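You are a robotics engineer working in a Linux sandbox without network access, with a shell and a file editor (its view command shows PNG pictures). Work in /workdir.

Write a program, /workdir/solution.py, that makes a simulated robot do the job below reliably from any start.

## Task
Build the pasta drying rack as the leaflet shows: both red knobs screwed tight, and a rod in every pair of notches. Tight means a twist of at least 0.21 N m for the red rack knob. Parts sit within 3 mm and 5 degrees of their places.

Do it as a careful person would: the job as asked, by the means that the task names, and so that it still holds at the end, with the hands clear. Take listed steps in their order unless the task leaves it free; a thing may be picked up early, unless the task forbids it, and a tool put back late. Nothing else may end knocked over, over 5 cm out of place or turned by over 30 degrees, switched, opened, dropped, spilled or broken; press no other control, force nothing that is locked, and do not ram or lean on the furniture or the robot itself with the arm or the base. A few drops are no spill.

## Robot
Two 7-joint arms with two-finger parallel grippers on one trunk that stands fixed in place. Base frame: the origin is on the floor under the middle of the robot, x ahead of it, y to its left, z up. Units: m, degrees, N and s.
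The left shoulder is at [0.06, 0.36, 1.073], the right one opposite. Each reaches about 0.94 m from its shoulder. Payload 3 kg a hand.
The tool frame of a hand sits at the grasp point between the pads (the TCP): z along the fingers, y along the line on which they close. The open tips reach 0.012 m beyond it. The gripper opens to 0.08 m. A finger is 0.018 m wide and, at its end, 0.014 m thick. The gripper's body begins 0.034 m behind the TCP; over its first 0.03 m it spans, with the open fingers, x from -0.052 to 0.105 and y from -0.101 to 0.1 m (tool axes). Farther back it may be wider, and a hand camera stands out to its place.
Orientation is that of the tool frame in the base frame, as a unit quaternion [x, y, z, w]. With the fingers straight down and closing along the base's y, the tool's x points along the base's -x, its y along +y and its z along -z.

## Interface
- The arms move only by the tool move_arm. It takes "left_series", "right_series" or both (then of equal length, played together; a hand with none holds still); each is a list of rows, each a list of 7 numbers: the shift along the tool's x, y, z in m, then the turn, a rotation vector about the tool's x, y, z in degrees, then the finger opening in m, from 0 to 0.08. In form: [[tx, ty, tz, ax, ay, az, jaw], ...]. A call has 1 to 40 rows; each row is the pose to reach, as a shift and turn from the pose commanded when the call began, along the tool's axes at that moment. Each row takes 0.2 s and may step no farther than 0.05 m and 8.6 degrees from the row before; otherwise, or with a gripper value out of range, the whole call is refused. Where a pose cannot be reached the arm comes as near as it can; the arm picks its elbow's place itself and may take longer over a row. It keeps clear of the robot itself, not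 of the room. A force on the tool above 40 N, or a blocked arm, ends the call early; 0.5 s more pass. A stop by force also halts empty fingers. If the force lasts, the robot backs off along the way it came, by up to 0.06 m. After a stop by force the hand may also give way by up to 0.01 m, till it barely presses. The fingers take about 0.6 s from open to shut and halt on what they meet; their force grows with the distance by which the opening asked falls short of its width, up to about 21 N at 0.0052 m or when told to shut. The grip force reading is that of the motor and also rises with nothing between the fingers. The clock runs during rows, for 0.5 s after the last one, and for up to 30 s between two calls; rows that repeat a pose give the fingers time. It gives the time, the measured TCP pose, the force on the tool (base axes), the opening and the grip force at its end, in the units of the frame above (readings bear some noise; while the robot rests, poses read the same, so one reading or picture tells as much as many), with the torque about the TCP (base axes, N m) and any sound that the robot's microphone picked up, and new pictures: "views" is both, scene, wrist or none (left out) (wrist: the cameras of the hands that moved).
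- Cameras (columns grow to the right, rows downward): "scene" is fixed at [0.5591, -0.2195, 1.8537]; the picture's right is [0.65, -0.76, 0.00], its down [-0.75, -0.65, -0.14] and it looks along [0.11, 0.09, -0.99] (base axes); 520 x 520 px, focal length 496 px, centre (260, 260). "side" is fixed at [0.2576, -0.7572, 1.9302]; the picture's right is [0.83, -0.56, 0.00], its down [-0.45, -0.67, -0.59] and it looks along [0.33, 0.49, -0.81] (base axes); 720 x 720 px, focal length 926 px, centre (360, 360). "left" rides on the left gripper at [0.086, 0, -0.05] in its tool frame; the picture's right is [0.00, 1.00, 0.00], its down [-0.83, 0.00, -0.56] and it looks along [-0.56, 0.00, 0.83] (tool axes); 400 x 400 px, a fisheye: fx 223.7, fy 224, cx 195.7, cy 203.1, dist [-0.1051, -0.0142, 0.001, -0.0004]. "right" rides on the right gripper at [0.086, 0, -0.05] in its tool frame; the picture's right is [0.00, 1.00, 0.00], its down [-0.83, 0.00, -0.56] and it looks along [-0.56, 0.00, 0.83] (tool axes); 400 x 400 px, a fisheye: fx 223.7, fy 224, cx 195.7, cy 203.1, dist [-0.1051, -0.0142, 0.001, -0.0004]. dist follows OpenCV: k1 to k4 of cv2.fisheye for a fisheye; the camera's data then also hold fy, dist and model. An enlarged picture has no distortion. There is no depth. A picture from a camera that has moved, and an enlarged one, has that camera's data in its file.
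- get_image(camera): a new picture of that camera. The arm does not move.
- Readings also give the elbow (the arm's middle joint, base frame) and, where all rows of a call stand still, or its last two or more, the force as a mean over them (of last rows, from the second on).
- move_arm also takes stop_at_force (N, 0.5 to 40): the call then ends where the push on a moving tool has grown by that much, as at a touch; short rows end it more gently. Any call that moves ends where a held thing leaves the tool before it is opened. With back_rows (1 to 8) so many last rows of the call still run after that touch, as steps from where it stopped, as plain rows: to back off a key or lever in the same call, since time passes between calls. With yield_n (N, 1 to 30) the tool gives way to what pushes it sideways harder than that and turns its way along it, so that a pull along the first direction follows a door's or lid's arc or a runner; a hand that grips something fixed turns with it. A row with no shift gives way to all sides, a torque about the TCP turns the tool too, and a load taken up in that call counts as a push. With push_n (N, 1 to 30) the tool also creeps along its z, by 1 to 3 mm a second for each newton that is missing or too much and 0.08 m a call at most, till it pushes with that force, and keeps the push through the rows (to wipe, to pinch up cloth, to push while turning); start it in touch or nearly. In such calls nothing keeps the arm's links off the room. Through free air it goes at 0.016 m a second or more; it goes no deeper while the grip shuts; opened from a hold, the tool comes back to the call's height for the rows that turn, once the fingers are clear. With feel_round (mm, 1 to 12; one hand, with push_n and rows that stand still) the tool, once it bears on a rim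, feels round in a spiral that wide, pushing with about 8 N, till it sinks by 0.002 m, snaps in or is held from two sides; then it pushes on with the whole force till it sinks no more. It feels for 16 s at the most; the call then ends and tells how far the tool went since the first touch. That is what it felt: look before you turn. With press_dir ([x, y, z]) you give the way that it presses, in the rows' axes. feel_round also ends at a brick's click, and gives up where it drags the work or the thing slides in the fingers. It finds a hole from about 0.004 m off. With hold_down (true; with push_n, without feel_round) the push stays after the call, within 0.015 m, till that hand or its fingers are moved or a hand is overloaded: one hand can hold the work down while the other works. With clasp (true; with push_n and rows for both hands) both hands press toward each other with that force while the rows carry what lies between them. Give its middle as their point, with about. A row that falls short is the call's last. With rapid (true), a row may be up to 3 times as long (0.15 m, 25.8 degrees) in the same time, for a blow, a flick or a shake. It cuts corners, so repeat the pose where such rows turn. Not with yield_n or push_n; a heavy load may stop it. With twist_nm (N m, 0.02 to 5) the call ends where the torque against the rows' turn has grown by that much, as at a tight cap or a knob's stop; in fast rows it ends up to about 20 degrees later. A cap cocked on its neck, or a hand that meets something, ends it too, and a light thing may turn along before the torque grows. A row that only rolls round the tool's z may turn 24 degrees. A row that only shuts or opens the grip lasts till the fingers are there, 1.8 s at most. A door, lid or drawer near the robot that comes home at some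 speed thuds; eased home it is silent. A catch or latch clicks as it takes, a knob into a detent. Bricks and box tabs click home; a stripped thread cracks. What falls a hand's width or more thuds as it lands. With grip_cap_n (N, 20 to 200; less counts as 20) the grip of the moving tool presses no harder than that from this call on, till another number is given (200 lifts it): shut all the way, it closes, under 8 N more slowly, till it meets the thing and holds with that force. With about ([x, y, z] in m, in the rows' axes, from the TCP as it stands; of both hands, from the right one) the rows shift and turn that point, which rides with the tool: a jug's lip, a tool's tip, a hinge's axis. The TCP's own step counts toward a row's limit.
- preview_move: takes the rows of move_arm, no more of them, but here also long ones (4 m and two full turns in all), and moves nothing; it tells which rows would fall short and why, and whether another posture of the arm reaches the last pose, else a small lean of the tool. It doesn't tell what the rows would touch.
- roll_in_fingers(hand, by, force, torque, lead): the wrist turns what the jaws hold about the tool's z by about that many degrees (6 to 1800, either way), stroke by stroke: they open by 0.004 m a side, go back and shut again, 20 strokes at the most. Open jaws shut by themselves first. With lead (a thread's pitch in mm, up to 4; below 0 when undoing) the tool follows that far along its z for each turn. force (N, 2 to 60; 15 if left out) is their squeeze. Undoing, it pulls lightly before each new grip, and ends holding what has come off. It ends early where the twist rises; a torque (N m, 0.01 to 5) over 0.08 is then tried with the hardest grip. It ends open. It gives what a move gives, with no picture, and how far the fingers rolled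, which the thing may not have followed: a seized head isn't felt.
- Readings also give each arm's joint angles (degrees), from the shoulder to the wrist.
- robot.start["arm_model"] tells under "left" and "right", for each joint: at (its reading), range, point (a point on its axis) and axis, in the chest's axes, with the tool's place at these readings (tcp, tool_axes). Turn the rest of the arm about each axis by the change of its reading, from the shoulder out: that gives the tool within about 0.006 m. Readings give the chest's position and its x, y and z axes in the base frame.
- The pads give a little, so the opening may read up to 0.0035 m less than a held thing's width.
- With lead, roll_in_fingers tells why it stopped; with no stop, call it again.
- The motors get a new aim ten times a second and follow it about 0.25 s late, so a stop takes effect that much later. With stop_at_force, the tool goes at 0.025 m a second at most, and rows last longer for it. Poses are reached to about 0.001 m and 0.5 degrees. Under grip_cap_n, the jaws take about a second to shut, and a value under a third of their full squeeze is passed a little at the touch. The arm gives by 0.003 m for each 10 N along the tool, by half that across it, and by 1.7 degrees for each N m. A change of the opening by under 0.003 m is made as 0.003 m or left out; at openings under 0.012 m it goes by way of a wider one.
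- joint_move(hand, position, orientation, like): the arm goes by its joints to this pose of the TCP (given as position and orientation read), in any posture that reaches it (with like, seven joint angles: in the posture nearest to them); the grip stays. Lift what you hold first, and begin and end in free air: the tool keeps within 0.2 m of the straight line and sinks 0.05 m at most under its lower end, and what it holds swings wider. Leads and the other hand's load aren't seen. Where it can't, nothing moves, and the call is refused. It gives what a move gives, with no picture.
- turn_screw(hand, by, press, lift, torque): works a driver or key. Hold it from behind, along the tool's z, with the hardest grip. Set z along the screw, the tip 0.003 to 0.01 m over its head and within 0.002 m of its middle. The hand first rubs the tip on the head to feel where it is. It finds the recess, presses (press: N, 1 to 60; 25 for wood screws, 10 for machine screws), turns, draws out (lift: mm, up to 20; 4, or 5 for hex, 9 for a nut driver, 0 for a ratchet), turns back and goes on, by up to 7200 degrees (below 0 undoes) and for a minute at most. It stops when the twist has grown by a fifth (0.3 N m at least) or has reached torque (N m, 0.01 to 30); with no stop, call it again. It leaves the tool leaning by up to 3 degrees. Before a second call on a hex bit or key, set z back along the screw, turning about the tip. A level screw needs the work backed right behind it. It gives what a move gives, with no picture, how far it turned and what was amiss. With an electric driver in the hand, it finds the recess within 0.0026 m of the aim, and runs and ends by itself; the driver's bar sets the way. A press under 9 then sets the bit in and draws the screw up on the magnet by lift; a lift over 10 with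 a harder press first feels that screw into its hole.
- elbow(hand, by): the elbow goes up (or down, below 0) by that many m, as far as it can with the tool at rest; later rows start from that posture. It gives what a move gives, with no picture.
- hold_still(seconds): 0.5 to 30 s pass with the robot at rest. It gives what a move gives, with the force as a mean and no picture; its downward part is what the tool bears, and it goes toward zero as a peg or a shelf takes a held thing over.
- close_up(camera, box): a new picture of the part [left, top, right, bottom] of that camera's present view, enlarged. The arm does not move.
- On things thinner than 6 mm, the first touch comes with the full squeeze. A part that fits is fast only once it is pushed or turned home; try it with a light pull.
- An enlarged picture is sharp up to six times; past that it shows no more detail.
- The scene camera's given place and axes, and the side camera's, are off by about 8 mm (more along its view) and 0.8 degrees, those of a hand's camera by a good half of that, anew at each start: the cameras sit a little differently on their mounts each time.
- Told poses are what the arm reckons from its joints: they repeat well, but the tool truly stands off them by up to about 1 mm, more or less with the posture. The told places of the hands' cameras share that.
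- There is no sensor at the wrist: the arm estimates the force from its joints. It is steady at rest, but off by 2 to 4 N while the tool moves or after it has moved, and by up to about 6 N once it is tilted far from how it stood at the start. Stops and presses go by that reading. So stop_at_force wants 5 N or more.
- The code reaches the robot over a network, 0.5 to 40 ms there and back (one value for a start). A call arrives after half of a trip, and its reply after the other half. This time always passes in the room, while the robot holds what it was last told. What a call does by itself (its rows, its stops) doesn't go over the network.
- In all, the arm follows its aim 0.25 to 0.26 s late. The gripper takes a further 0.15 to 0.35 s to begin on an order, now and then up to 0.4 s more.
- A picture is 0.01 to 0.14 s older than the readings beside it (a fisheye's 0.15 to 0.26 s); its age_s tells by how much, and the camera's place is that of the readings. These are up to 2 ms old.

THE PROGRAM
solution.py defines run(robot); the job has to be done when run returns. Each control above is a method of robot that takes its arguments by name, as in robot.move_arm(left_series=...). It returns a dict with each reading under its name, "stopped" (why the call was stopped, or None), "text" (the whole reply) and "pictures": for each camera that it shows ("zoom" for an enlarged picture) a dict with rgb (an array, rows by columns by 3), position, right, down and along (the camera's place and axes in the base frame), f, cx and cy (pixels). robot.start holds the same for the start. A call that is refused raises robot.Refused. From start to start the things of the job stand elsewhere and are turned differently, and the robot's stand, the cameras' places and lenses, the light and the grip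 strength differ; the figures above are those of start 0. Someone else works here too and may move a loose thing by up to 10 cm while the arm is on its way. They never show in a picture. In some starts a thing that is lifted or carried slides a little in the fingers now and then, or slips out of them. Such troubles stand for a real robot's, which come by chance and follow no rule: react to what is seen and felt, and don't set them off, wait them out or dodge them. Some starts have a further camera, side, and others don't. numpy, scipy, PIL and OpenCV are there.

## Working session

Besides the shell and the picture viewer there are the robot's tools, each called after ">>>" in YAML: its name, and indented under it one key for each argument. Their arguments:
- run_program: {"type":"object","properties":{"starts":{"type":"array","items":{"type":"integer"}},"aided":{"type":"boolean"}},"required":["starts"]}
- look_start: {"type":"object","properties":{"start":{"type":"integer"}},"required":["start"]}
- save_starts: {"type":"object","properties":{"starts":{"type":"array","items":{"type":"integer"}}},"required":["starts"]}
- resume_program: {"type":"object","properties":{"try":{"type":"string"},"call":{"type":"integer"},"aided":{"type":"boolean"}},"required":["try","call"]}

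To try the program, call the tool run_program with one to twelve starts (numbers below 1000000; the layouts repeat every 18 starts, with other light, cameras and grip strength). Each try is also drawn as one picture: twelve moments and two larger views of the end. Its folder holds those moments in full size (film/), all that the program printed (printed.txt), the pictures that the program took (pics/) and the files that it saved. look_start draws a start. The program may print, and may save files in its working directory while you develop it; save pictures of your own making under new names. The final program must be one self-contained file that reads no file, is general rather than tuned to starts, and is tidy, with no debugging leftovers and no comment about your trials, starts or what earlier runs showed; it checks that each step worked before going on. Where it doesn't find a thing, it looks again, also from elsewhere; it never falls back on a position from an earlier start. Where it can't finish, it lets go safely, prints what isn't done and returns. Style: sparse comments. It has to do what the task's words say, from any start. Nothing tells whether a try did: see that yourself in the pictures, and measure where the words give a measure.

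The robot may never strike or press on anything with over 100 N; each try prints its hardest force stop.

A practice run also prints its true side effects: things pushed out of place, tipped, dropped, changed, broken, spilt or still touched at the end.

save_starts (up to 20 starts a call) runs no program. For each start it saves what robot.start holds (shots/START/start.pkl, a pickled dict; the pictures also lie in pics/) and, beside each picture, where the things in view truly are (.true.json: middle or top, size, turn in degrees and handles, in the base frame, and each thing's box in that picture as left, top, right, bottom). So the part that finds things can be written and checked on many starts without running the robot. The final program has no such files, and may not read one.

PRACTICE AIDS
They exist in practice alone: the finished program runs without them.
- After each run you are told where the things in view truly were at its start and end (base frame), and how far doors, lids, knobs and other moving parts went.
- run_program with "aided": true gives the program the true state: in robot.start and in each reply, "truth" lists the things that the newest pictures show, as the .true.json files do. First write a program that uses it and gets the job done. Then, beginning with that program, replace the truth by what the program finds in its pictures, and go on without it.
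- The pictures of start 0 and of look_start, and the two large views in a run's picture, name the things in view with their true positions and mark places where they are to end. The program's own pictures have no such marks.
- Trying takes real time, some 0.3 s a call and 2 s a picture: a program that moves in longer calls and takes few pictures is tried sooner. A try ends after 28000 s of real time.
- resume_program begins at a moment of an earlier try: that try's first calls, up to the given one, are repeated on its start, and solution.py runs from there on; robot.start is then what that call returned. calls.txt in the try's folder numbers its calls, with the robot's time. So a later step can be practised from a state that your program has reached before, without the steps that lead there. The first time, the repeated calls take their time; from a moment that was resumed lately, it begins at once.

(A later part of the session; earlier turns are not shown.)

```bash
cd /workdir; cat src/f_look.py src/c_find.py
```

```text
# ---------------------------------------------------------------- keeping track of the parts

SWEEP_X, SWEEP_Z = 0.73, 1.13
SWEEP_Y = {"right": (-0.55, -0.35, -0.15), "left": (0.02, 0.22, 0.42, 0.62)}
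LYING = (0.003, 0.003, 0.001, 0.5, 0.5, 2)


def attitudes(shape, yaw):
    """The ways in which a part can lie."""
    if shape is KNOB:
        return [turn(), turn(x=180)] + [turn(z=spin) @ turn(y=90) for spin in range(0, 360, 30)]
    if shape is RAIL:
        return [turn(z=yaw) @ turn(x=roll) for roll in (0, 90, -90, 180)]
    return [turn(z=yaw + spin) @ turn(y=90) for spin in ((0,) if shape is ROD else (0, 180))]


def attempt_fit(part, views, spread, frame=None, screens=()):
    try:
        return fit(part, views, spread, frame, screens)
    except Setback:
        return part, 0.0


def clashes(part, others):
    """Whether a part would lie inside one of the others."""
    core = apply(part.pose, part.shape.middle + np.outer(np.linspace(-0.4, 0.4, 25), np.where(
        part.shape.high - part.shape.low > 0.1, part.shape.high - part.shape.low, 0)))
    return any((other.distance(core) < 0).mean() > 0.2 for other in others)


class Lookout(Bench):
    def __init__(self, robot):
        super().__init__(robot)
        self.calibrated, self.phantoms = False, []

    def sweep(self):
        """Wide views of the whole table from above, as (arm, view); each sweep looks from other points."""
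        views = []
        for arm in self.right, self.left:
            arm.opening = 0.08
            for y in SWEEP_Y[arm.side]:
                eye = (SWEEP_X, y, SWEEP_Z) + min(1, self.doubt) * RANDOM.uniform((-0.03, -0.04, 0), (0.03, 0.04, 0.02))
                self.travel(arm, arm.vantage(eye, 0, arm.bearing(eye) - 172 * arm.sign, -34))
                arm.rest()
                views.append((arm, arm.look()))
        return views

    def find_slab(self, survey, shape, known, rise=0.0005):
        z, (length, width, _) = survey.table - shape.low[2], shape.high - shape.low
        guesses = [Part(shape, flat(x, y, z, yaw)) for x, y, yaw in survey.bars(shape.colour, z, length, width, 3)]
        fits = [attempt_fit(guess, survey.views, (0.006, 0.006, rise, 0, 0, 3), screens=self.rack)
                for guess in ([known] if known else []) + guesses]
        fits = [(backed * (0.5 + survey.likeness(slab)), backed, slab) for slab, backed in fits
                if not clashes(slab, [other for other in self.slabs if other.shape is not shape and shape is not BASE])]
        _, backed, slab = max(fits, key=lambda found: found[0], default=(0, 0, None))
        if backed < 0.35:
            raise Setback(f"the {shape.name} was not found")
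        return Part(shape, slab.pose @ turn(z=180)) if known and slab.pose[:3, 0] @ known.pose[:3, 0] < 0 else slab

    def calibrate(self, arm):
        """Finds how the hand's camera truly sits, from three views of the base."""
        middle, views = self.base.pose[:3, 3], []
        for yaw, lean in (-180, -36), (-90, 0), (0, 10):
            tool = arm.vantage(middle, 0.36, arm.bearing(middle) + arm.sign * yaw, lean)
            tool[2, 3] = max(tool[2, 3], middle[2] + 0.24)
            self.travel(arm, arm.drawn_in(tool))
            arm.rest()
            views.append(arm.look(self.base.corners, 12))
        self.solve(arm, views, 0.01)
        return views

    def solve(self, arm, views, rise):
        mount, pose, worst = solve_mount(self.base, views, arm.mount, rise)
        if worst > 0.0006:
            raise Setback("the views of the base do not agree")
        arm.mount, self.base, self.table = mount, Part(BASE, pose), pose[2, 3] + BASE.low[2]

    def feel_height(self):
        """Touches the base's top, and corrects all heights by what is felt."""
        spots = [apply(self.base.pose, (x, y, 0.012)) for x in (-0.05, 0, 0.05) for y in (-0.03, 0.03)]
        things = self.things(self.base)
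        options = [(self.strain(arm, hand_pose(spot, yaw), 0.012, things), arm, hand_pose(spot, yaw))
                   for arm in self.arms for spot in spots for yaw in range(0, 360, 45)]
        strain, arm, tool = min(options, key=lambda option: option[0])
        if strain == np.inf:
            return
        arm.opening = 0.012
        self.travel(arm, shift(z=0.02) @ tool)
        arm.move(shift(z=0.008) @ tool)
        touched = arm.move(shift(z=-0.008) @ tool, step=0.002, stop_at_force=6)
        error = arm.tool[2, 3] - tool[2, 3]
        arm.move(shift(z=0.04) @ tool)
        if not touched or abs(error) > 0.007:
            raise Setback("the base is not where it was seen")
        self.table += error
        for thing in self.slabs + self.loose:
            thing.put(shift(z=error) @ thing.pose)

    def review(self):
        """Looks over the whole table and finds every part anew."""
        hints, sweep = self.loose, self.sweep()
        views = [view for _, view in sweep]
        if not self.calibrated:
            self.base = self.find_slab(Survey(views, table_height(views) - 0.01), BASE, None, 0.012)
            sights = {arm: self.calibrate(arm) for arm in self.arms[::-1]}
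            for arm, view in sweep:
                view.camera = view.tool @ arm.mount
        survey = Survey(views, self.table)
        self.base = self.find_slab(survey, BASE, self.base)
        self.board = self.find_slab(survey, BOARD, self.board)
        self.tray = self.find_slab(survey, TRAY, self.tray)
        self.brink, self.loose = survey.brink(self.slabs), []
        if self.filled or any(self.base.distance(hint.corners).min() < 0.2 and hint.middle[2] > self.table + 0.06
                              and self.base.distance(hint.middle[None] * (1, 1, 0) + self.base.middle * UP)[0] < 0.06
                              for hint in hints):
            self.inspect_rack()
            survey = Survey(views, self.table, self.rack)
        unclear = [part for shape in (UPRIGHT, ROD, RAIL, KNOB)
                   for part in self.find(shape, survey, [hint for hint in hints if hint.shape is shape])]
        self.ground = survey.ground(self.things(), self.brink)
        if not self.calibrated:
            self.feel_height()
            for arm in self.arms:
                self.solve(arm, sights[arm], 0)
            self.calibrated = True
        for part in unclear:
            self.examine(part)

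    def missing(self, shape):
        return sum(place.shape is shape for place in PLACES) - sum(thing.shape is shape for thing in self.things())

    def guesses(self, shape, survey):
        """Groups of poses in which a part of this shape may be, the likeliest group first."""
        if shape is UPRIGHT:
            for flip, (x, y) in itertools.product((0, 180), BOARD_HOLES):
                yield [Part(shape, self.board.pose @ turn(z=flip) @ shift(x, y, 0.0075))]
            for x, y, _ in survey.posts(5):
                yield [resting(shape, turn(z=yaw), x, y, self.floor(x, y)) for yaw in (0, 30, 60)]
        length, width, height = {UPRIGHT: (0.17, 0.022, 0.02), RAIL: (0.244, 0.026, 0.028),
                                 KNOB: (0.024, 0.024, 0.025), ROD: (0.233, 0.01, 0.02)}[shape]
        for x, y, yaw in survey.bars(shape.colour, self.table + height, length, width, 16 if shape is ROD else 7):
            floor = self.floor(x, y) + (0.0085 if shape is ROD and self.floor(x, y) == self.tray.pose[2, 3] else 0)
            yield [resting(shape, attitude, x, y, floor) for attitude in attitudes(shape, yaw)[:4]]
        if shape is ROD and self.filled:
            z = self.base.pose[2, 3] + RAIL_SEAT_Z + RAIL_Z
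            for x, y, yaw in Survey(survey.views, self.table).bars(shape.colour, z + 0.005, length, width, 12):
                if self.base.distance(np.array([[x, y, self.base.middle[2]]]))[0] < 0.06:
                    yield [resting(shape, attitudes(shape, yaw)[0], x, y, z)]

    def find(self, shape, survey, hints):
        """Adds the loose parts of this shape that the wide views bear out; gives those that need a closer look."""
        found, spread = [], (0.004, 0.004, 0.003, 1.5, 1.5, 3)
        for group in itertools.chain([[hint] for hint in hints], self.guesses(shape, survey)):
            if sum(worth > 0.65 for worth, _ in found) >= self.missing(shape):
                break
            fits = [attempt_fit(guess, survey.views, spread, screens=self.rack) for guess in group]
            worth, part = max(((backed * min(1, 0.3 + survey.likeness(part)), part) for part, backed in fits),
                              key=lambda one: one[0])
            worth *= 0.7 ** sum(other.shape is shape and clashes(part, [other]) for other in self.phantoms)
            rivals = [one for one in found if clashes(part, [one[1]])]
            if worth > 0.3 and not clashes(part, self.things()) and all(worth > other for other, _ in rivals):
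                found = [one for one in found if one not in rivals] + [(worth, part)]
        found = sorted(found, key=lambda one: -one[0])[:self.missing(shape)]
        for _, part in found:
            self.loose.append(part)
            if shape is UPRIGHT and part.tilt < 10 and self.board.distance(part.corners).min() < -0.004:
                flipped = apply(inverse(self.board.pose), part.middle)[1] * BOARD_HOLES[0][1] < 0
                self.board.put(self.board.pose @ turn(z=180 * flipped))
        return [part for worth, part in found if worth < 0.65 or shape in (RAIL, KNOB)]

    def view_of(self, part, distance, leans=(0, -17, -34), arm=None):
        arm = arm or self.arms_for(part)[0]
        arm.opening = 0.08
        self.travel(arm, self.viewpoint(arm, part, distance, leans))
        arm.rest()
        return arm.look(part.corners, 18)

    def examine(self, part):
        """Takes a close look at a loose part to tell how it lies."""
        shape, (x, y, _) = part.shape, part.middle
        view = self.view_of(part, 0.18 if shape is KNOB else 0.27, (0, -17) if shape is KNOB else (-17, 0, -34))
        screens, yaw = self.things(part, *self.slabs), heading(part.pose[:3, 0 if shape is RAIL else 2])
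        if shape is KNOB:
            x, y, _ = red_middle(view, np.array([x, y, self.floor(x, y) + 0.012]))
            x, y, _ = red_middle(view, np.array([x, y, self.floor(x, y) + 0.012]))
        guesses = [part] + [resting(shape, attitude, x, y, self.floor(x, y)) for attitude in attitudes(shape, yaw)
                            if shape in (RAIL, KNOB)]
        spread = {KNOB: (0.0015, 0.0015, 0.0007, 2, 2, 10), RAIL: (0.003, 0.003, 0.003, 6, 1.5, 2)}.get(shape, LYING)
        fits = [attempt_fit(guess, [view], spread, level(guess) if shape is RAIL else None, screens) for guess in guesses]

        def worth(found):
            upturned = shape is KNOB and found[0].tilt > 150
            return found[1] + 0.15 * (upturned and backing(found[0], [view], screens, marks_only=True) > 0.7)

        seen, backed = max(fits, key=worth)
        if backed < 0.55:
            self.loose.remove(part)
            self.phantoms.append(part)
            raise Setback(f"the {shape.name} is not where it was expected")
        part.put(seen.pose)

    def measure_base(self, spread, arm=None):
        view = self.view_of(self.base, 0.33, (-34, -17), arm)
        seen, backed = fit(self.base, [view], (spread, spread, 0, 0, 0, 500 * spread), screens=self.rack + self.loose)
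        if backed < 0.5:
            raise Setback("the base is not where it was expected")
        self.base = seen

    def rack_view(self, arm):
        """A view of the whole rack from above; it also tells where the base is."""
        top = Part(BASE, self.base.pose @ shift(z=RAIL_SEAT_Z + 0.03))
        arm.opening = 0.08
        self.travel(arm, self.viewpoint(arm, top, 0.27, (-34,)))
        arm.rest()
        view = arm.look()
        seen, backed = fit(self.base, [view], (0.003, 0.003, 0, 0, 0, 1.5), screens=self.rack)
        if backed < 0.45:
            raise Setback("the base is not where it was")
        self.base = seen
        return view

    def sight(self, place, views, spread=(0.003, 0.003, 0.0005, 0.5, 0.5, 2)):
        """The part at a place as the views show it, or None."""
        screens = [other.on(self.base) for other in self.filled if other is not place]
        seen, backed = attempt_fit(place.on(self.base), views, spread, screens=screens)
        return seen if backed > 0.5 else None

    def inspect_rack(self):
        """Finds out which places are filled; a part that sits near its place but not in it counts as loose."""
        views = [self.rack_view(self.left)]
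        views.append(self.view_of(Part(BASE, self.base.pose @ shift(z=0.1)), 0.36, (0, -17), self.left))
        filled = []
        for place in PLACES:
            below = [other for other in PLACES[:PLACES.index(place)] if other.shape is not place.shape and
                     (place.shape is ROD or other.offset[0, 3] == place.offset[0, 3])]
            if all(other in filled for other in below):
                seen = self.sight(place, views, (0.003, 0.003, 0.005, 1.5, 1.5, 2))
                error = seen and np.abs(seen.middle - place.on(self.base).middle)
                if seen and error[:2].max() < 0.01 and error[2] < (0.016 if place.shape is KNOB else 0.004):
                    filled.append(place)
                elif seen and error.max() < 0.025 and not clashes(seen, self.rack + self.loose):
                    self.loose.append(seen)
        self.filled = filled


# ---------------------------------------------------------------- finding things

CELL = 0.002
GRID = np.stack(np.meshgrid(np.arange(0.48, 1.06, CELL), np.arange(-0.86, 0.86, CELL), indexing="ij"), axis=-1)


def band(values, low, high, soft):
    return np.clip((values - low) / soft + 0.5, 0, 1) * np.clip((high - values) / soft + 0.5, 0, 1)


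def sample(image, spots):
    spots = np.float32(spots).clip(-9, 9999)
    return cv2.remap(image, spots[..., 0], spots[..., 1], cv2.INTER_LINEAR)


def uncovered(view, screens):
    """Weights for a picture's pixels: none behind screens, most where it looks straight down."""
    rows, columns = np.indices(view.rgb.shape[:2])
    rays = unit(np.dstack([columns - view.centre[0], rows - view.centre[1], np.full(rows.shape, view.f)]))
    weights = np.float32((-rays @ view.camera[2, :3]).clip(0) ** 8)
    for screen in [*view.screens, *screens]:
        for solid in screen.shape.solids:
            hull = cv2.convexHull(np.int32(view.project(apply(screen.pose, solid.points)).clip(-9999, 9999).round()))
            cv2.fillConvexPoly(weights, hull, 0)
            cv2.polylines(weights, [hull], True, 0, 3)
    return weights


def colour_maps(view, table):
    """How well each pixel matches each material, judged against the colour of the table."""
    red, green, blue = np.moveaxis(np.log(cv2.GaussianBlur(np.float32(view.rgb), (0, 0), 0.7) + 6), 2, 0)
    tones = np.dstack([red - green, green - blue, green])
    spots = view.project(np.dstack([GRID[::3, ::3], np.full(GRID[::3, ::3].shape[:2], table)]))
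    usual = sample(tones, spots)[sample(uncovered(view, ()), spots) > 0.05]
    usual = likely = usual[usual[:, 2] > np.percentile(usual[:, 2], 35)]
    likely = likely[likely[:, 1] - likely[:, 0] > np.percentile(likely[:, 1] - likely[:, 0], 60)]
    tone = np.median(likely, axis=0)
    for _ in range(5):
        tone = np.average(usual, axis=0, weights=np.exp(-(((usual - tone) / (0.04, 0.08, 0.4)) ** 2).sum(axis=1)) + 1e-9)
    redness, yellowness, brightness = np.moveaxis(np.float32(tones - tone), 2, 0)
    stained = band(redness, 0.07, 9, 0.06)
    return {"table": band(redness, -0.07, 0.11, 0.04) * band(yellowness, -0.13, 0.5, 0.06),
            "stained": stained,
            "wood": band(redness, 0.06, 0.5, 0.06) * band(yellowness, -0.1, 9, 0.1) * band(brightness, -0.6, 9, 0.5),
            "shaded wood": band(redness, 0.06, 0.6, 0.06) * band(brightness, -1.1, 9, 0.5),
            "dark": stained * band(brightness, -9, -0.45, 0.3),
            "brown": band(redness, 0.27, 0.7, 0.14) * band(brightness, -9, -0.4, 0.3),
            "red": band(redness, 0.55, 9, 0.3) * band(yellowness, -9, 0.12, 0.15)}


class Survey:
    """The table from above, put together from wide pictures."""

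    def __init__(self, views, table, screens=()):
        self.views, self.table, self.screens = views, table, list(screens)
        self.maps = [colour_maps(view, table) for view in views]
        self.weights = [uncovered(view, screens) for view in views]

    def read(self, colour, points):
        """The match with a material at an array of points, and the weight of the views that show them."""
        total = weight = 0
        for view, maps, weights in zip(self.views, self.maps, self.weights):
            spots = view.project(points)
            here = sample(weights, spots)
            total, weight = total + here * sample(maps[colour], spots), weight + here
        return total / (weight + 1e-4), weight

    def plan(self, colour, z):
        match, weight = self.read(colour, np.dstack([GRID, np.full(GRID.shape[:2], z)]))
        return np.float32(np.where(weight > 1e-3, match, 0.3))

    def likeness(self, part):
        """How much of the part shows in its own colour."""
        points = apply(part.pose, part.shape.middle + (part.shape.cover - part.shape.middle) * 0.6)
        match, weight = self.read(part.shape.colour, points[None])
        return match[weight > 1e-3].mean() if (weight > 1e-3).any() else 0.0

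    def bars(self, colour, z, length, width, count):
        """Places (x, y, yaw) where a rectangle of this material stands out most."""
        plan, rim = self.plan(colour, z), np.clip(width / 2, 0.008, 0.014)
        reach = int(np.hypot(length / 2 + rim, width / 2 + rim) / CELL) + 1
        offsets = np.stack(np.mgrid[-reach:reach + 1, -reach:reach + 1], axis=-1) * CELL
        yaws = np.arange(0, 180, 2.5) if length > 0.1 else [0.0]
        best, which = np.full(plan.shape, -1.0), np.zeros(plan.shape)
        for yaw in yaws:
            beyond = (np.abs(offsets @ turn(z=yaw)[:2, :2]) - (length / 2, width / 2)).max(axis=2)
            inside = band(beyond, -0.02, 0, CELL) + 0.3 * band(beyond, -9, -0.02, CELL)
            outside = band(beyond, 0.002, 0.002 + rim, CELL)
            score = cv2.filter2D(plan, -1, np.float32(inside / inside.sum() - 0.7 * outside / outside.sum()))
            which, best = np.where(score > best, yaw, which), np.maximum(score, best)
        return self.peaks(best, which, length, width, count)

    def posts(self, count):
        """Places where something slim and wooden stands."""
        grid = GRID[::2, ::2]
        total = weight = 0
        for (view, maps, weights), rise in itertools.product(zip(self.views, self.maps, self.weights), (0.05, 0.1, 0.15)):
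            points = np.dstack([grid, np.full(grid.shape[:2], self.table + 0.02 + rise)])
            aside = 0.022 * unit(np.cross(points - view.eye, UP))
            middle, left, right = (sample(maps[UPRIGHT.colour], view.project(points + k * aside)) for k in (0, -1, 1))
            here = np.float32(sample(weights, view.project(points)) > 0.01)
            total, weight = total + here * (middle - 0.3 * (left + right)), weight + here
        score = cv2.resize(np.float32(total / (weight + 1.5)), GRID.shape[1::-1])
        return self.peaks(cv2.GaussianBlur(score, (0, 0), 2), np.zeros(score.shape), 0.03, 0.03, count)

    @staticmethod
    def peaks(score, yaws, length, width, count):
        found = []
        while len(found) < count and score.max() > 0.12:
            cell = np.unravel_index(score.argmax(), score.shape)
            found.append((*GRID[cell], yaws[cell]))
            away = np.abs((GRID - GRID[cell]) @ turn(z=yaws[cell])[:2, :2])
            score = np.where((away < (0.6 * length + 0.006, 0.6 * width + 0.006)).all(axis=2), -1, score)
        return found

    def brink(self, slabs):
        """For each cell, how far it lies within the table's edges: the clearest long lines round the slabs."""
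        points = np.dstack([GRID, np.full(GRID.shape[:2], self.table)])
        total = weight = 0
        for view, weights in zip(self.views, self.weights):
            here, colours = cv2.erode(sample(weights, view.project(points)), np.ones((7, 7))), view.colours(points)
            change = np.hypot(*(np.linalg.norm(np.roll(colours, 2, axis) - np.roll(colours, -2, axis), axis=2)
                                for axis in (0, 1)))
            total, weight = total + here * change.clip(max=0.5), weight + here
        change = np.float32(total / (weight + 1e-3))
        corners = np.vstack([slab.corners for slab in slabs])[:, :2]
        middle, inside = corners.mean(axis=0), np.ones(change.shape)
        for side, span, nearest in (180, 0.5, -0.05), (90, 0.15, 0.03), (-90, 0.15, 0.03):
            lines = []
            for yaw in side + np.arange(-10, 10, 0.25):
                outward, along = turn(z=yaw)[:2, :2].T
                offsets = ((corners - middle) @ outward).max() + np.arange(nearest, 0.5, CELL)
                spots = middle + offsets[:, None, None] * outward + np.linspace(-span, span, 100)[:, None] * along
                clarity = sample(change, (spots - GRID[0, 0])[..., ::-1] / CELL).mean(axis=1)
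                lines.append((clarity.max(), offsets[clarity.argmax()], *outward))
            clarity, offset, *outward = max(lines)
            if clarity > 0.2:
                inside = np.minimum(inside, offset - (GRID - middle) @ outward)
        return np.float32(inside)

    def ground(self, parts, brink):
        """For each cell, how far it lies within the part of the table that is bare but for these parts."""
        bare = np.uint8(self.plan("table", self.table) > 0.5)
        for part in parts:
            cells = np.vstack([(part.corners[:, :2] - GRID[0, 0])[:, ::-1] / CELL + way for way in ring(7, 0, 8)[:, :2]])
            cv2.fillConvexPoly(bare, cv2.convexHull(np.int32(cells)), 1)
        bare = cv2.morphologyEx(cv2.medianBlur(bare, 5), cv2.MORPH_CLOSE, np.ones((21, 21)), borderValue=0)
        return np.minimum(cv2.distanceTransform(np.pad(bare, 1), cv2.DIST_L2, 5)[1:-1, 1:-1] * CELL, brink)


def table_height(views):
    """The height at which neighbouring wide views agree best."""
    textures = []
    for view in views:
        grey = np.log(np.float32(view.rgb).mean(axis=2) + 12)
        detail = cv2.GaussianBlur(grey, (0, 0), 2) - cv2.GaussianBlur(grey, (0, 0), 8)
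        textures.append(detail.clip(-0.04, 0.04) * (uncovered(view, ()) > 0))

    def agreement(z):
        points = np.dstack([GRID[::3, ::3], np.full(GRID[::3, ::3].shape[:2], z)])
        seen = [sample(texture, view.project(points)) for view, texture in zip(views, textures)]
        pairs = [(a[a * b != 0], b[a * b != 0]) for a, b in itertools.pairwise(seen)]
        return sum(a @ b / (np.linalg.norm(a) * np.linalg.norm(b) + 1e-9) for a, b in pairs)

    return max(views[0].eye[2] - np.arange(0.24, 0.56, 0.004), key=agreement)


def red_middle(view, point):
    """Where the red patch nearest to a point lies, at that point's height."""
    red, green, _ = np.moveaxis(np.log(cv2.GaussianBlur(np.float32(view.rgb), (0, 0), 1.5) + 6), 2, 0)
    _, _, sizes, middles = cv2.connectedComponentsWithStats(np.uint8(red - green > 0.85))
    least = (0.012 * view.f / np.linalg.norm(point - view.eye)) ** 2
    middles = middles[1:][sizes[1:, cv2.CC_STAT_AREA] > least]
    if not len(middles):
        raise Setback("no knob in view")
    middle = middles[np.linalg.norm(middles - view.project(point), axis=1).argmin()]
    ray = view.camera[:3, :3] @ np.r_[middle - view.centre, view.f]
    return view.eye + ray * (point[2] - view.eye[2]) / ray[2]
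```

```bash
cd /workdir; cat src/b_see.py; cat dev/mock.py; cat dev/lg.sh; ls runs; ls dev
```

```text
# ---------------------------------------------------------------- measuring in pictures

class View:
    """An enlarged picture from a hand's camera, with the hand's state when it was taken."""

    def __init__(self, picture, tool, mount, screens):
        self.rgb, self.f = picture["rgb"], picture["f"]
        self.centre = np.array([picture["cx"], picture["cy"]]) - 0.5
        self.tool, self.camera, self.screens = tool, tool @ mount, screens
        self.blurred = {}

    @property
    def eye(self):
        return self.camera[:3, 3]

    def project(self, points):
        seen = apply(inverse(self.camera), points)
        return seen[..., :2] / seen[..., 2:].clip(1e-4) * self.f + self.centre

    def shows(self, points, screens=()):
        spots = self.project(points)
        shown = ((spots > 2) & (spots < np.array(self.rgb.shape[1::-1]) - 3)).all(axis=1)
        for screen in [*self.screens, *screens]:
            if shown.any():
                shown[shown] = ~screen.hides(self.eye, points[shown])
        return shown

    def colours(self, points, blur=0.7):
        """Logarithmic colours at an array of points of shape (rows, columns, 3)."""
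        level = max(0, round(np.log2(blur / 0.7) * 2))
        if level not in self.blurred:
            self.blurred[level] = np.log(cv2.GaussianBlur(np.float32(self.rgb), (0, 0), 0.7 * 2 ** (level / 2)) + 12)
        spots = np.float32(self.project(points)).clip(-9, 9999)
        return cv2.remap(self.blurred[level], spots[..., 0], spots[..., 1], cv2.INTER_LINEAR,
                         borderMode=cv2.BORDER_REPLICATE)


class Edges:
    """How strongly the pictures change across a part's edges, up to reach to either side."""

    def __init__(self, part, views, reach, screens):
        self.offsets = np.linspace(-reach, reach, 41)
        found = [self.scan(part, view, number, screens) for number, view in enumerate(views)]
        found = [rows for rows in found if rows]
        if not found:
            raise Setback(f"the {part.shape.name} is not in view")
        self.points, self.ways, self.across, self.marks, self.pixel, self.view, self.strength = map(
            np.concatenate, zip(*found))

    def scan(self, part, view, number, screens):
        points, ways, marks = part.shape.edges(apply(inverse(part.pose), view.eye), 6 / view.f)
        points, ways = apply(part.pose, points), ways @ part.pose[:3, :3].T
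        shown = view.shows(points, [part, *screens])
        if shown.sum() < 4:
            return None
        points, ways, marks = points[shown], ways[shown], marks[shown]
        across = unit(np.cross(ways, points - view.eye))
        along = unit(np.cross(points - view.eye, across))
        pixel = (points - view.eye) @ view.camera[:3, 2] / view.f
        half = np.maximum(pixel, self.offsets[1] - self.offsets[0])[:, None, None]
        line = points[:, None] + self.offsets[:, None] * across[:, None]
        blur = 0.7 * np.median(half[:, 0, 0] / pixel)
        change = sum(side * view.colours(line + half * (side * across + slide * along)[:, None], blur)
                     for side in (-1, 1) for slide in (-1.5, 0, 1.5)) / 3
        return points, ways, across, marks, pixel, np.full(len(points), number), np.linalg.norm(change, axis=2)

    def slopes(self, frame):
        """How far each point moves across its edge for a small twist in frame."""
        points, across = apply(inverse(frame), self.points), self.across @ frame[:3, :3]
        return np.c_[across, np.radians(np.cross(points, across))]

    def peaks(self):
        """The offset of the likeliest edge at each point, and how clear that edge is (0 to 1)."""
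        before, here, after = self.strength[:, :-2], self.strength[:, 1:-1], self.strength[:, 2:]
        nearness = np.exp(-1.5 * (self.offsets[1:-1] / self.offsets[-1]) ** 2)
        worth = np.where((here >= before) & (here > after), here * nearness, 0)
        pick = np.arange(len(worth)), worth.argmax(axis=1)
        bend = (before[pick] - 2 * here[pick] + after[pick]).clip(max=-1e-9)
        between = (0.5 * (before[pick] - after[pick]) / bend).clip(-0.5, 0.5)
        clear = np.where(worth[pick] > 0, here[pick] ** 2 / (here[pick] ** 2 + 0.06 ** 2), 0)
        return self.offsets[1:-1][pick[1]] + between * (self.offsets[1] - self.offsets[0]), clear


def search_step(edges, slopes, spread, moved):
    """The twist that brings most edge points onto strong changes, by repeated random draws."""
    reach, count = edges.offsets[-1], len(edges.offsets)
    worth = np.float32(edges.strength / (edges.strength + 0.15))
    worth = cv2.GaussianBlur(worth, (5, 1), 0.8) - worth.mean(axis=1, keepdims=True)
    worth[:, [0, -1]] = 0
    rows = np.arange(len(worth))[::max(1, len(worth) // 400)]
    scaled = slopes[rows] * spread
    cover = np.linalg.inv(np.eye(6) + scaled.T @ scaled / len(rows) / (reach / 3.5) ** 2)
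    mean = np.zeros(6)
    for draws in (3000, 600, 400, 300):
        tries = np.vstack([mean, mean + RANDOM.standard_normal((draws, 6)) @ np.linalg.cholesky(cover).T])
        index = np.rint((tries @ scaled.T / reach + 1) * (count - 1) / 2).clip(0, count - 1).astype(int)
        score = worth[rows, index].mean(axis=1) - 0.002 * ((tries + moved / spread) ** 2).sum(axis=1)
        best = tries[np.argsort(-score)[:12]]
        mean, cover = best[0], 0.3 * np.cov(best.T) + 0.06 * cover
    return mean * spread


def settle_step(edges, slopes, spread, moved):
    offsets, clear = edges.peaks()
    noise = np.hypot(0.00015, 0.5 * edges.pixel)
    step = np.zeros(6)
    for _ in range(6):
        weights = clear / (1 + ((offsets - slopes @ step) / noise) ** 2) / (3 * noise) ** 2
        step = np.linalg.solve(slopes.T @ (slopes * weights[:, None]) + np.diag(spread ** -2),
                               slopes.T @ (weights * offsets) - moved / spread ** 2)
    return step


def fit(part, views, spread, frame=None, screens=()):
    """The part as the views show it, and the share of its edges that they bear out.

    spread tells how far it may be off: three shifts and three turns in frame, by default
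    the base's axes at the part's middle.
    """
    frame = shift(*part.middle) if frame is None else frame
    spread, moved = np.maximum(spread, [1e-5] * 3 + [1e-3] * 3), np.zeros(6)
    edges = Edges(part, views, 0.001, screens)
    fine = max(0.0007, 2.5 * np.median(edges.pixel))
    reach = 3 * np.percentile(np.linalg.norm(edges.slopes(frame) * spread, axis=1), 85)
    stages = [(search_step, reach / 2.5 ** i) for i in range(5) if reach / 2.5 ** i > fine]
    placed = part
    for step, width in stages + [(settle_step, 1.4 * fine), (settle_step, fine), (settle_step, fine)]:
        edges = Edges(placed, views, width, screens)
        moved = moved + step(edges, edges.slopes(shift(*frame[:3, :3] @ moved[:3]) @ frame), spread, moved)
        placed = Part(part.shape, frame @ twist(moved) @ inverse(frame) @ part.pose)
    return placed, backing(placed, views, screens)


def backing(part, views, screens=(), marks_only=False):
    edges = Edges(part, views, 0.001, screens)
    edges = Edges(part, views, max(0.001, 3 * np.median(edges.pixel)), screens)
    offsets, clear = edges.peaks()
    hits = clear * (np.abs(offsets) < np.maximum(0.0004, edges.pixel))
    if marks_only:
        hits = hits[edges.marks]
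    return hits.mean() if len(hits) else 0.0


def solve_mount(base, views, mount, rise=0.01):
    """The camera's true pose on its hand, from views of the base out of several directions.

    Also gives the base's pose, whose height may be off by rise, and how badly the worst view agrees.
    """
    sights = []
    for view in views:
        seen, _ = fit(base, [view], [0.007, 0.007, 0.003 + rise / 2, 0.4, 0.4, 1.5])
        edges = Edges(seen, [view], 0.0012, ())
        offsets, clear = edges.peaks()
        planes = unit(np.cross(edges.ways, edges.points + offsets[:, None] * edges.across - view.eye))
        keep = clear > 0.5
        sights.append((inverse(view.tool), apply(inverse(seen.pose), edges.points[keep]),
                       planes[keep] @ view.camera[:3, :3]))

    def placed(change):
        return mount @ twist(change[:6] * ([0.004] * 3 + [0.4] * 3)), base.pose @ flat(*change[6:] * (0.01, 0.01, rise, 2))

    def misses(change):
        camera, pose = placed(change)
        return [(apply(inverse(camera) @ back @ pose, points) * planes).sum(axis=1) for back, points, planes in sights]

    change = np.zeros(10)
    for softness in (0.003, 0.0003):
        change = least_squares(lambda c: np.concatenate([np.arctan(miss / softness) for miss in misses(c)] + [c]),
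                               change).x
    worst = max(np.median(np.abs(miss)) if len(miss) else np.inf for miss in misses(change))
    return *placed(change), worst

exec(open('/workdir/dev/lib.py').read())
import types, traceback
def true_parts(T):
    P=[]
    for n,ts in T.items():
      for t in ts:
        c=np.array(t['centre'])
        if 'upright' in n: P.append(Part(UPRIGHT,flat(*c,t['yaw'])@shift(z=-.0795)))
        if 'rail' in n: P.append(Part(RAIL,flat(*c,t['yaw']+90)@turn(x=t['tilt'])@shift(z=-.009)))
        if 'knob' in n: P.append(Part(KNOB,flat(*c,t['yaw'])@turn(x=t['tilt'])@shift(z=-.011)))
        if 'drying rod' in n: P.append(Part(ROD,flat(*c,t['yaw'])@turn(x=t['tilt'])))
    return P
def fit(part,views,spread,frame=None,screens=()): return Part(part.shape,part.pose.copy()),1.0
Arm.look=lambda self,*a,**k: types.SimpleNamespace(eye=(self.tool@self.mount)[:3,3])
class R:
    class Refused(Exception): pass
class Mock(Job):
    def __init__(self,s):
        r=R(); r.start=pickle.load(open(f'/workdir/shots/{s}/start.pkl','rb')); self.s=s
        super().__init__(r); self.readings=dict(r.start); self.rows=0; self.notes=[]; self.first=True; self.worst=1; self.t0=time.time()
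    def call(self,name,**a):
        for arm in self.arms:
            rows=a.get(arm.side+'_series')
            if rows:
                T=arm.tool; self.rows+=len(rows)+2.5
                for r in rows: self.worst=min(self.worst,arm.slack(T@twist(np.array(r[:6]))))
                P=T@twist(np.array(rows[-1][:6]))
                self.readings[arm.side+'_position']=P[:3,3]; self.readings[arm.side+'_orientation']=Rotation.from_matrix(P[:3,:3]).as_quat()
                self.readings[arm.side+'_finger_gap']=rows[-1][6] or self.width
        return dict(stopped=None,text='')
    def review(self):
        self.sweep()
        if not self.first: return
        self.first=False
        T=truth_of(self.s); self.table=.74; self.loose=true_parts(T); b=T['pasta rack base'][0]
        self.base=Part(BASE,flat(*b['centre'],b['yaw'])@shift(z=.015))
        U=sorted([p.middle for p in self.loose if p.shape is UPRIGHT],key=lambda m:m[0])
        self.board=Part(BOARD,flat(*U[0][:2],.756,heading(U[1]-U[0]))@shift(-.015,.06))
        rods=[p for p in self.loose if p.shape is ROD]
        self.tray=Part(TRAY,flat(*np.mean([r.middle for r in rods],axis=0)[:2],.744,heading(rods[0].pose[:3,2])))
        left=self.tray.middle[1]+1.08
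        self.brink=np.float32(np.minimum(GRID[...,0]-.552,min(left,.74)-GRID[...,1])); self.ground=np.float32(np.minimum(self.brink,np.minimum(.98-GRID[...,0],GRID[...,1]+.3)))
        for p in self.loose:
            if p.shape in (RAIL,KNOB): self.view_of(p,.18 if p.shape is KNOB else .27)
    def examine(self,part):
        self.view_of(part,.18 if part.shape is KNOB else .27)
        x,y,_=part.middle
        if part.shape is KNOB:
            A=turn() if part.tilt<40 else turn(x=180) if part.tilt>150 else turn(z=heading(part.pose[:3,2]))@turn(y=90)
            part.put(resting(KNOB,A,x,y,.74).pose)
        elif getattr(self,'tipping',0): part.put(resting(RAIL,turn(z=heading(part.pose[:3,0])),x,y,.74).pose)
    def tip(self,r):
        self.tipping=1; ok=super().tip(r); self.tipping=0
        if ok: self.notes.append('tip')
        return ok
    def take(self,arm,part,hold):
        self.width=np.mean(WIDTHS[part.shape]); super().take(arm,part,hold); self.pick='%s%s%d'%(part.shape.name[:3],arm.side[0].upper(),slant(hold))
    def release(self,arm,*a):
        if len(self.notes)>int(os.environ.get("N",32)) or time.time()-self.t0>120: raise KeyboardInterrupt
        self.notes.append(self.pick+'>%d'%slant(arm.tool)+('@%.2f,%.2f'%tuple(arm.tool[:2,3]) if arm.tool[2,3]<.8 else '')); return super().release(arm,*a)
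    def screw(self,arm,place,axis):
        arm.grip(.038); arm.move(shift(z=.05)@arm.tool); self.tight.add(place); self.notes.append(self.pick)
    def inspect_rack(self): self.rack_view(self.left); self.view_of(Part(BASE, self.base.pose @ shift(z=0.1)), 0.36, (0, -17), self.left)
    def push_base(self):
        ok=super().push_base()
        if ok: self.notes.append('push(%.3f,%.3f,%d)'%(*self.base.middle[:2],heading(self.base.pose[:3,0])))
        return ok
for s in eval(sys.argv[1]):
    t=time.time(); m=Mock(s)
    try: m.build(); m.park()
    except KeyboardInterrupt: pass
    except Exception: traceback.print_exc()
    P=PushPlanner(m)
    print(s,m.undone() or 'OK','cpu %d sim %d short %.3f slack %.3f'%(time.time()-t,m.rows*.2,P.shortfall(*P.start),m.worst),' '.join(m.notes),flush=True)
#!/bin/sh
# lg.sh run from_call [to_call]
f=$(ls -d /workdir/runs/$1_*)/log.txt
awk -v a=$2 -v b=${3:-99999} '/^[0-9]+ /{n=$1} n+0>=a && n+0<=b' $f | grep -v " hold \| LOOK \|FIT .* find \|FIT .* find_slab \|FIT .* examine \|   >> stopped" | sed 's/: the force on the tool changed by as much as was asked.*/ touch/; s/stop_at_force/saf/; s/<review//; s/travel</tr</' | cut -c1-${W:-200}
002_start0
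003_start0
004_start0
005_start0
006_start0
007_start0
008_start0
008_start1
008_start2
008_start3
008_start4
008_start5
008_start6
008_start7
008_start8
009_start5
010_start5
011_start5
012_start5
013_start5
014_start5
015_start5
016_start5
017_start5
018_start5
019_start14
020_start14
021_start3
022_start3
023_start3
024_start3
025_start11
026_start11
027_start11
028_start16
029_start11
030_start11
drag.py
lg.sh
lib.py
mk.sh
mock.py
old
push.py
sh.py
tail.py
```

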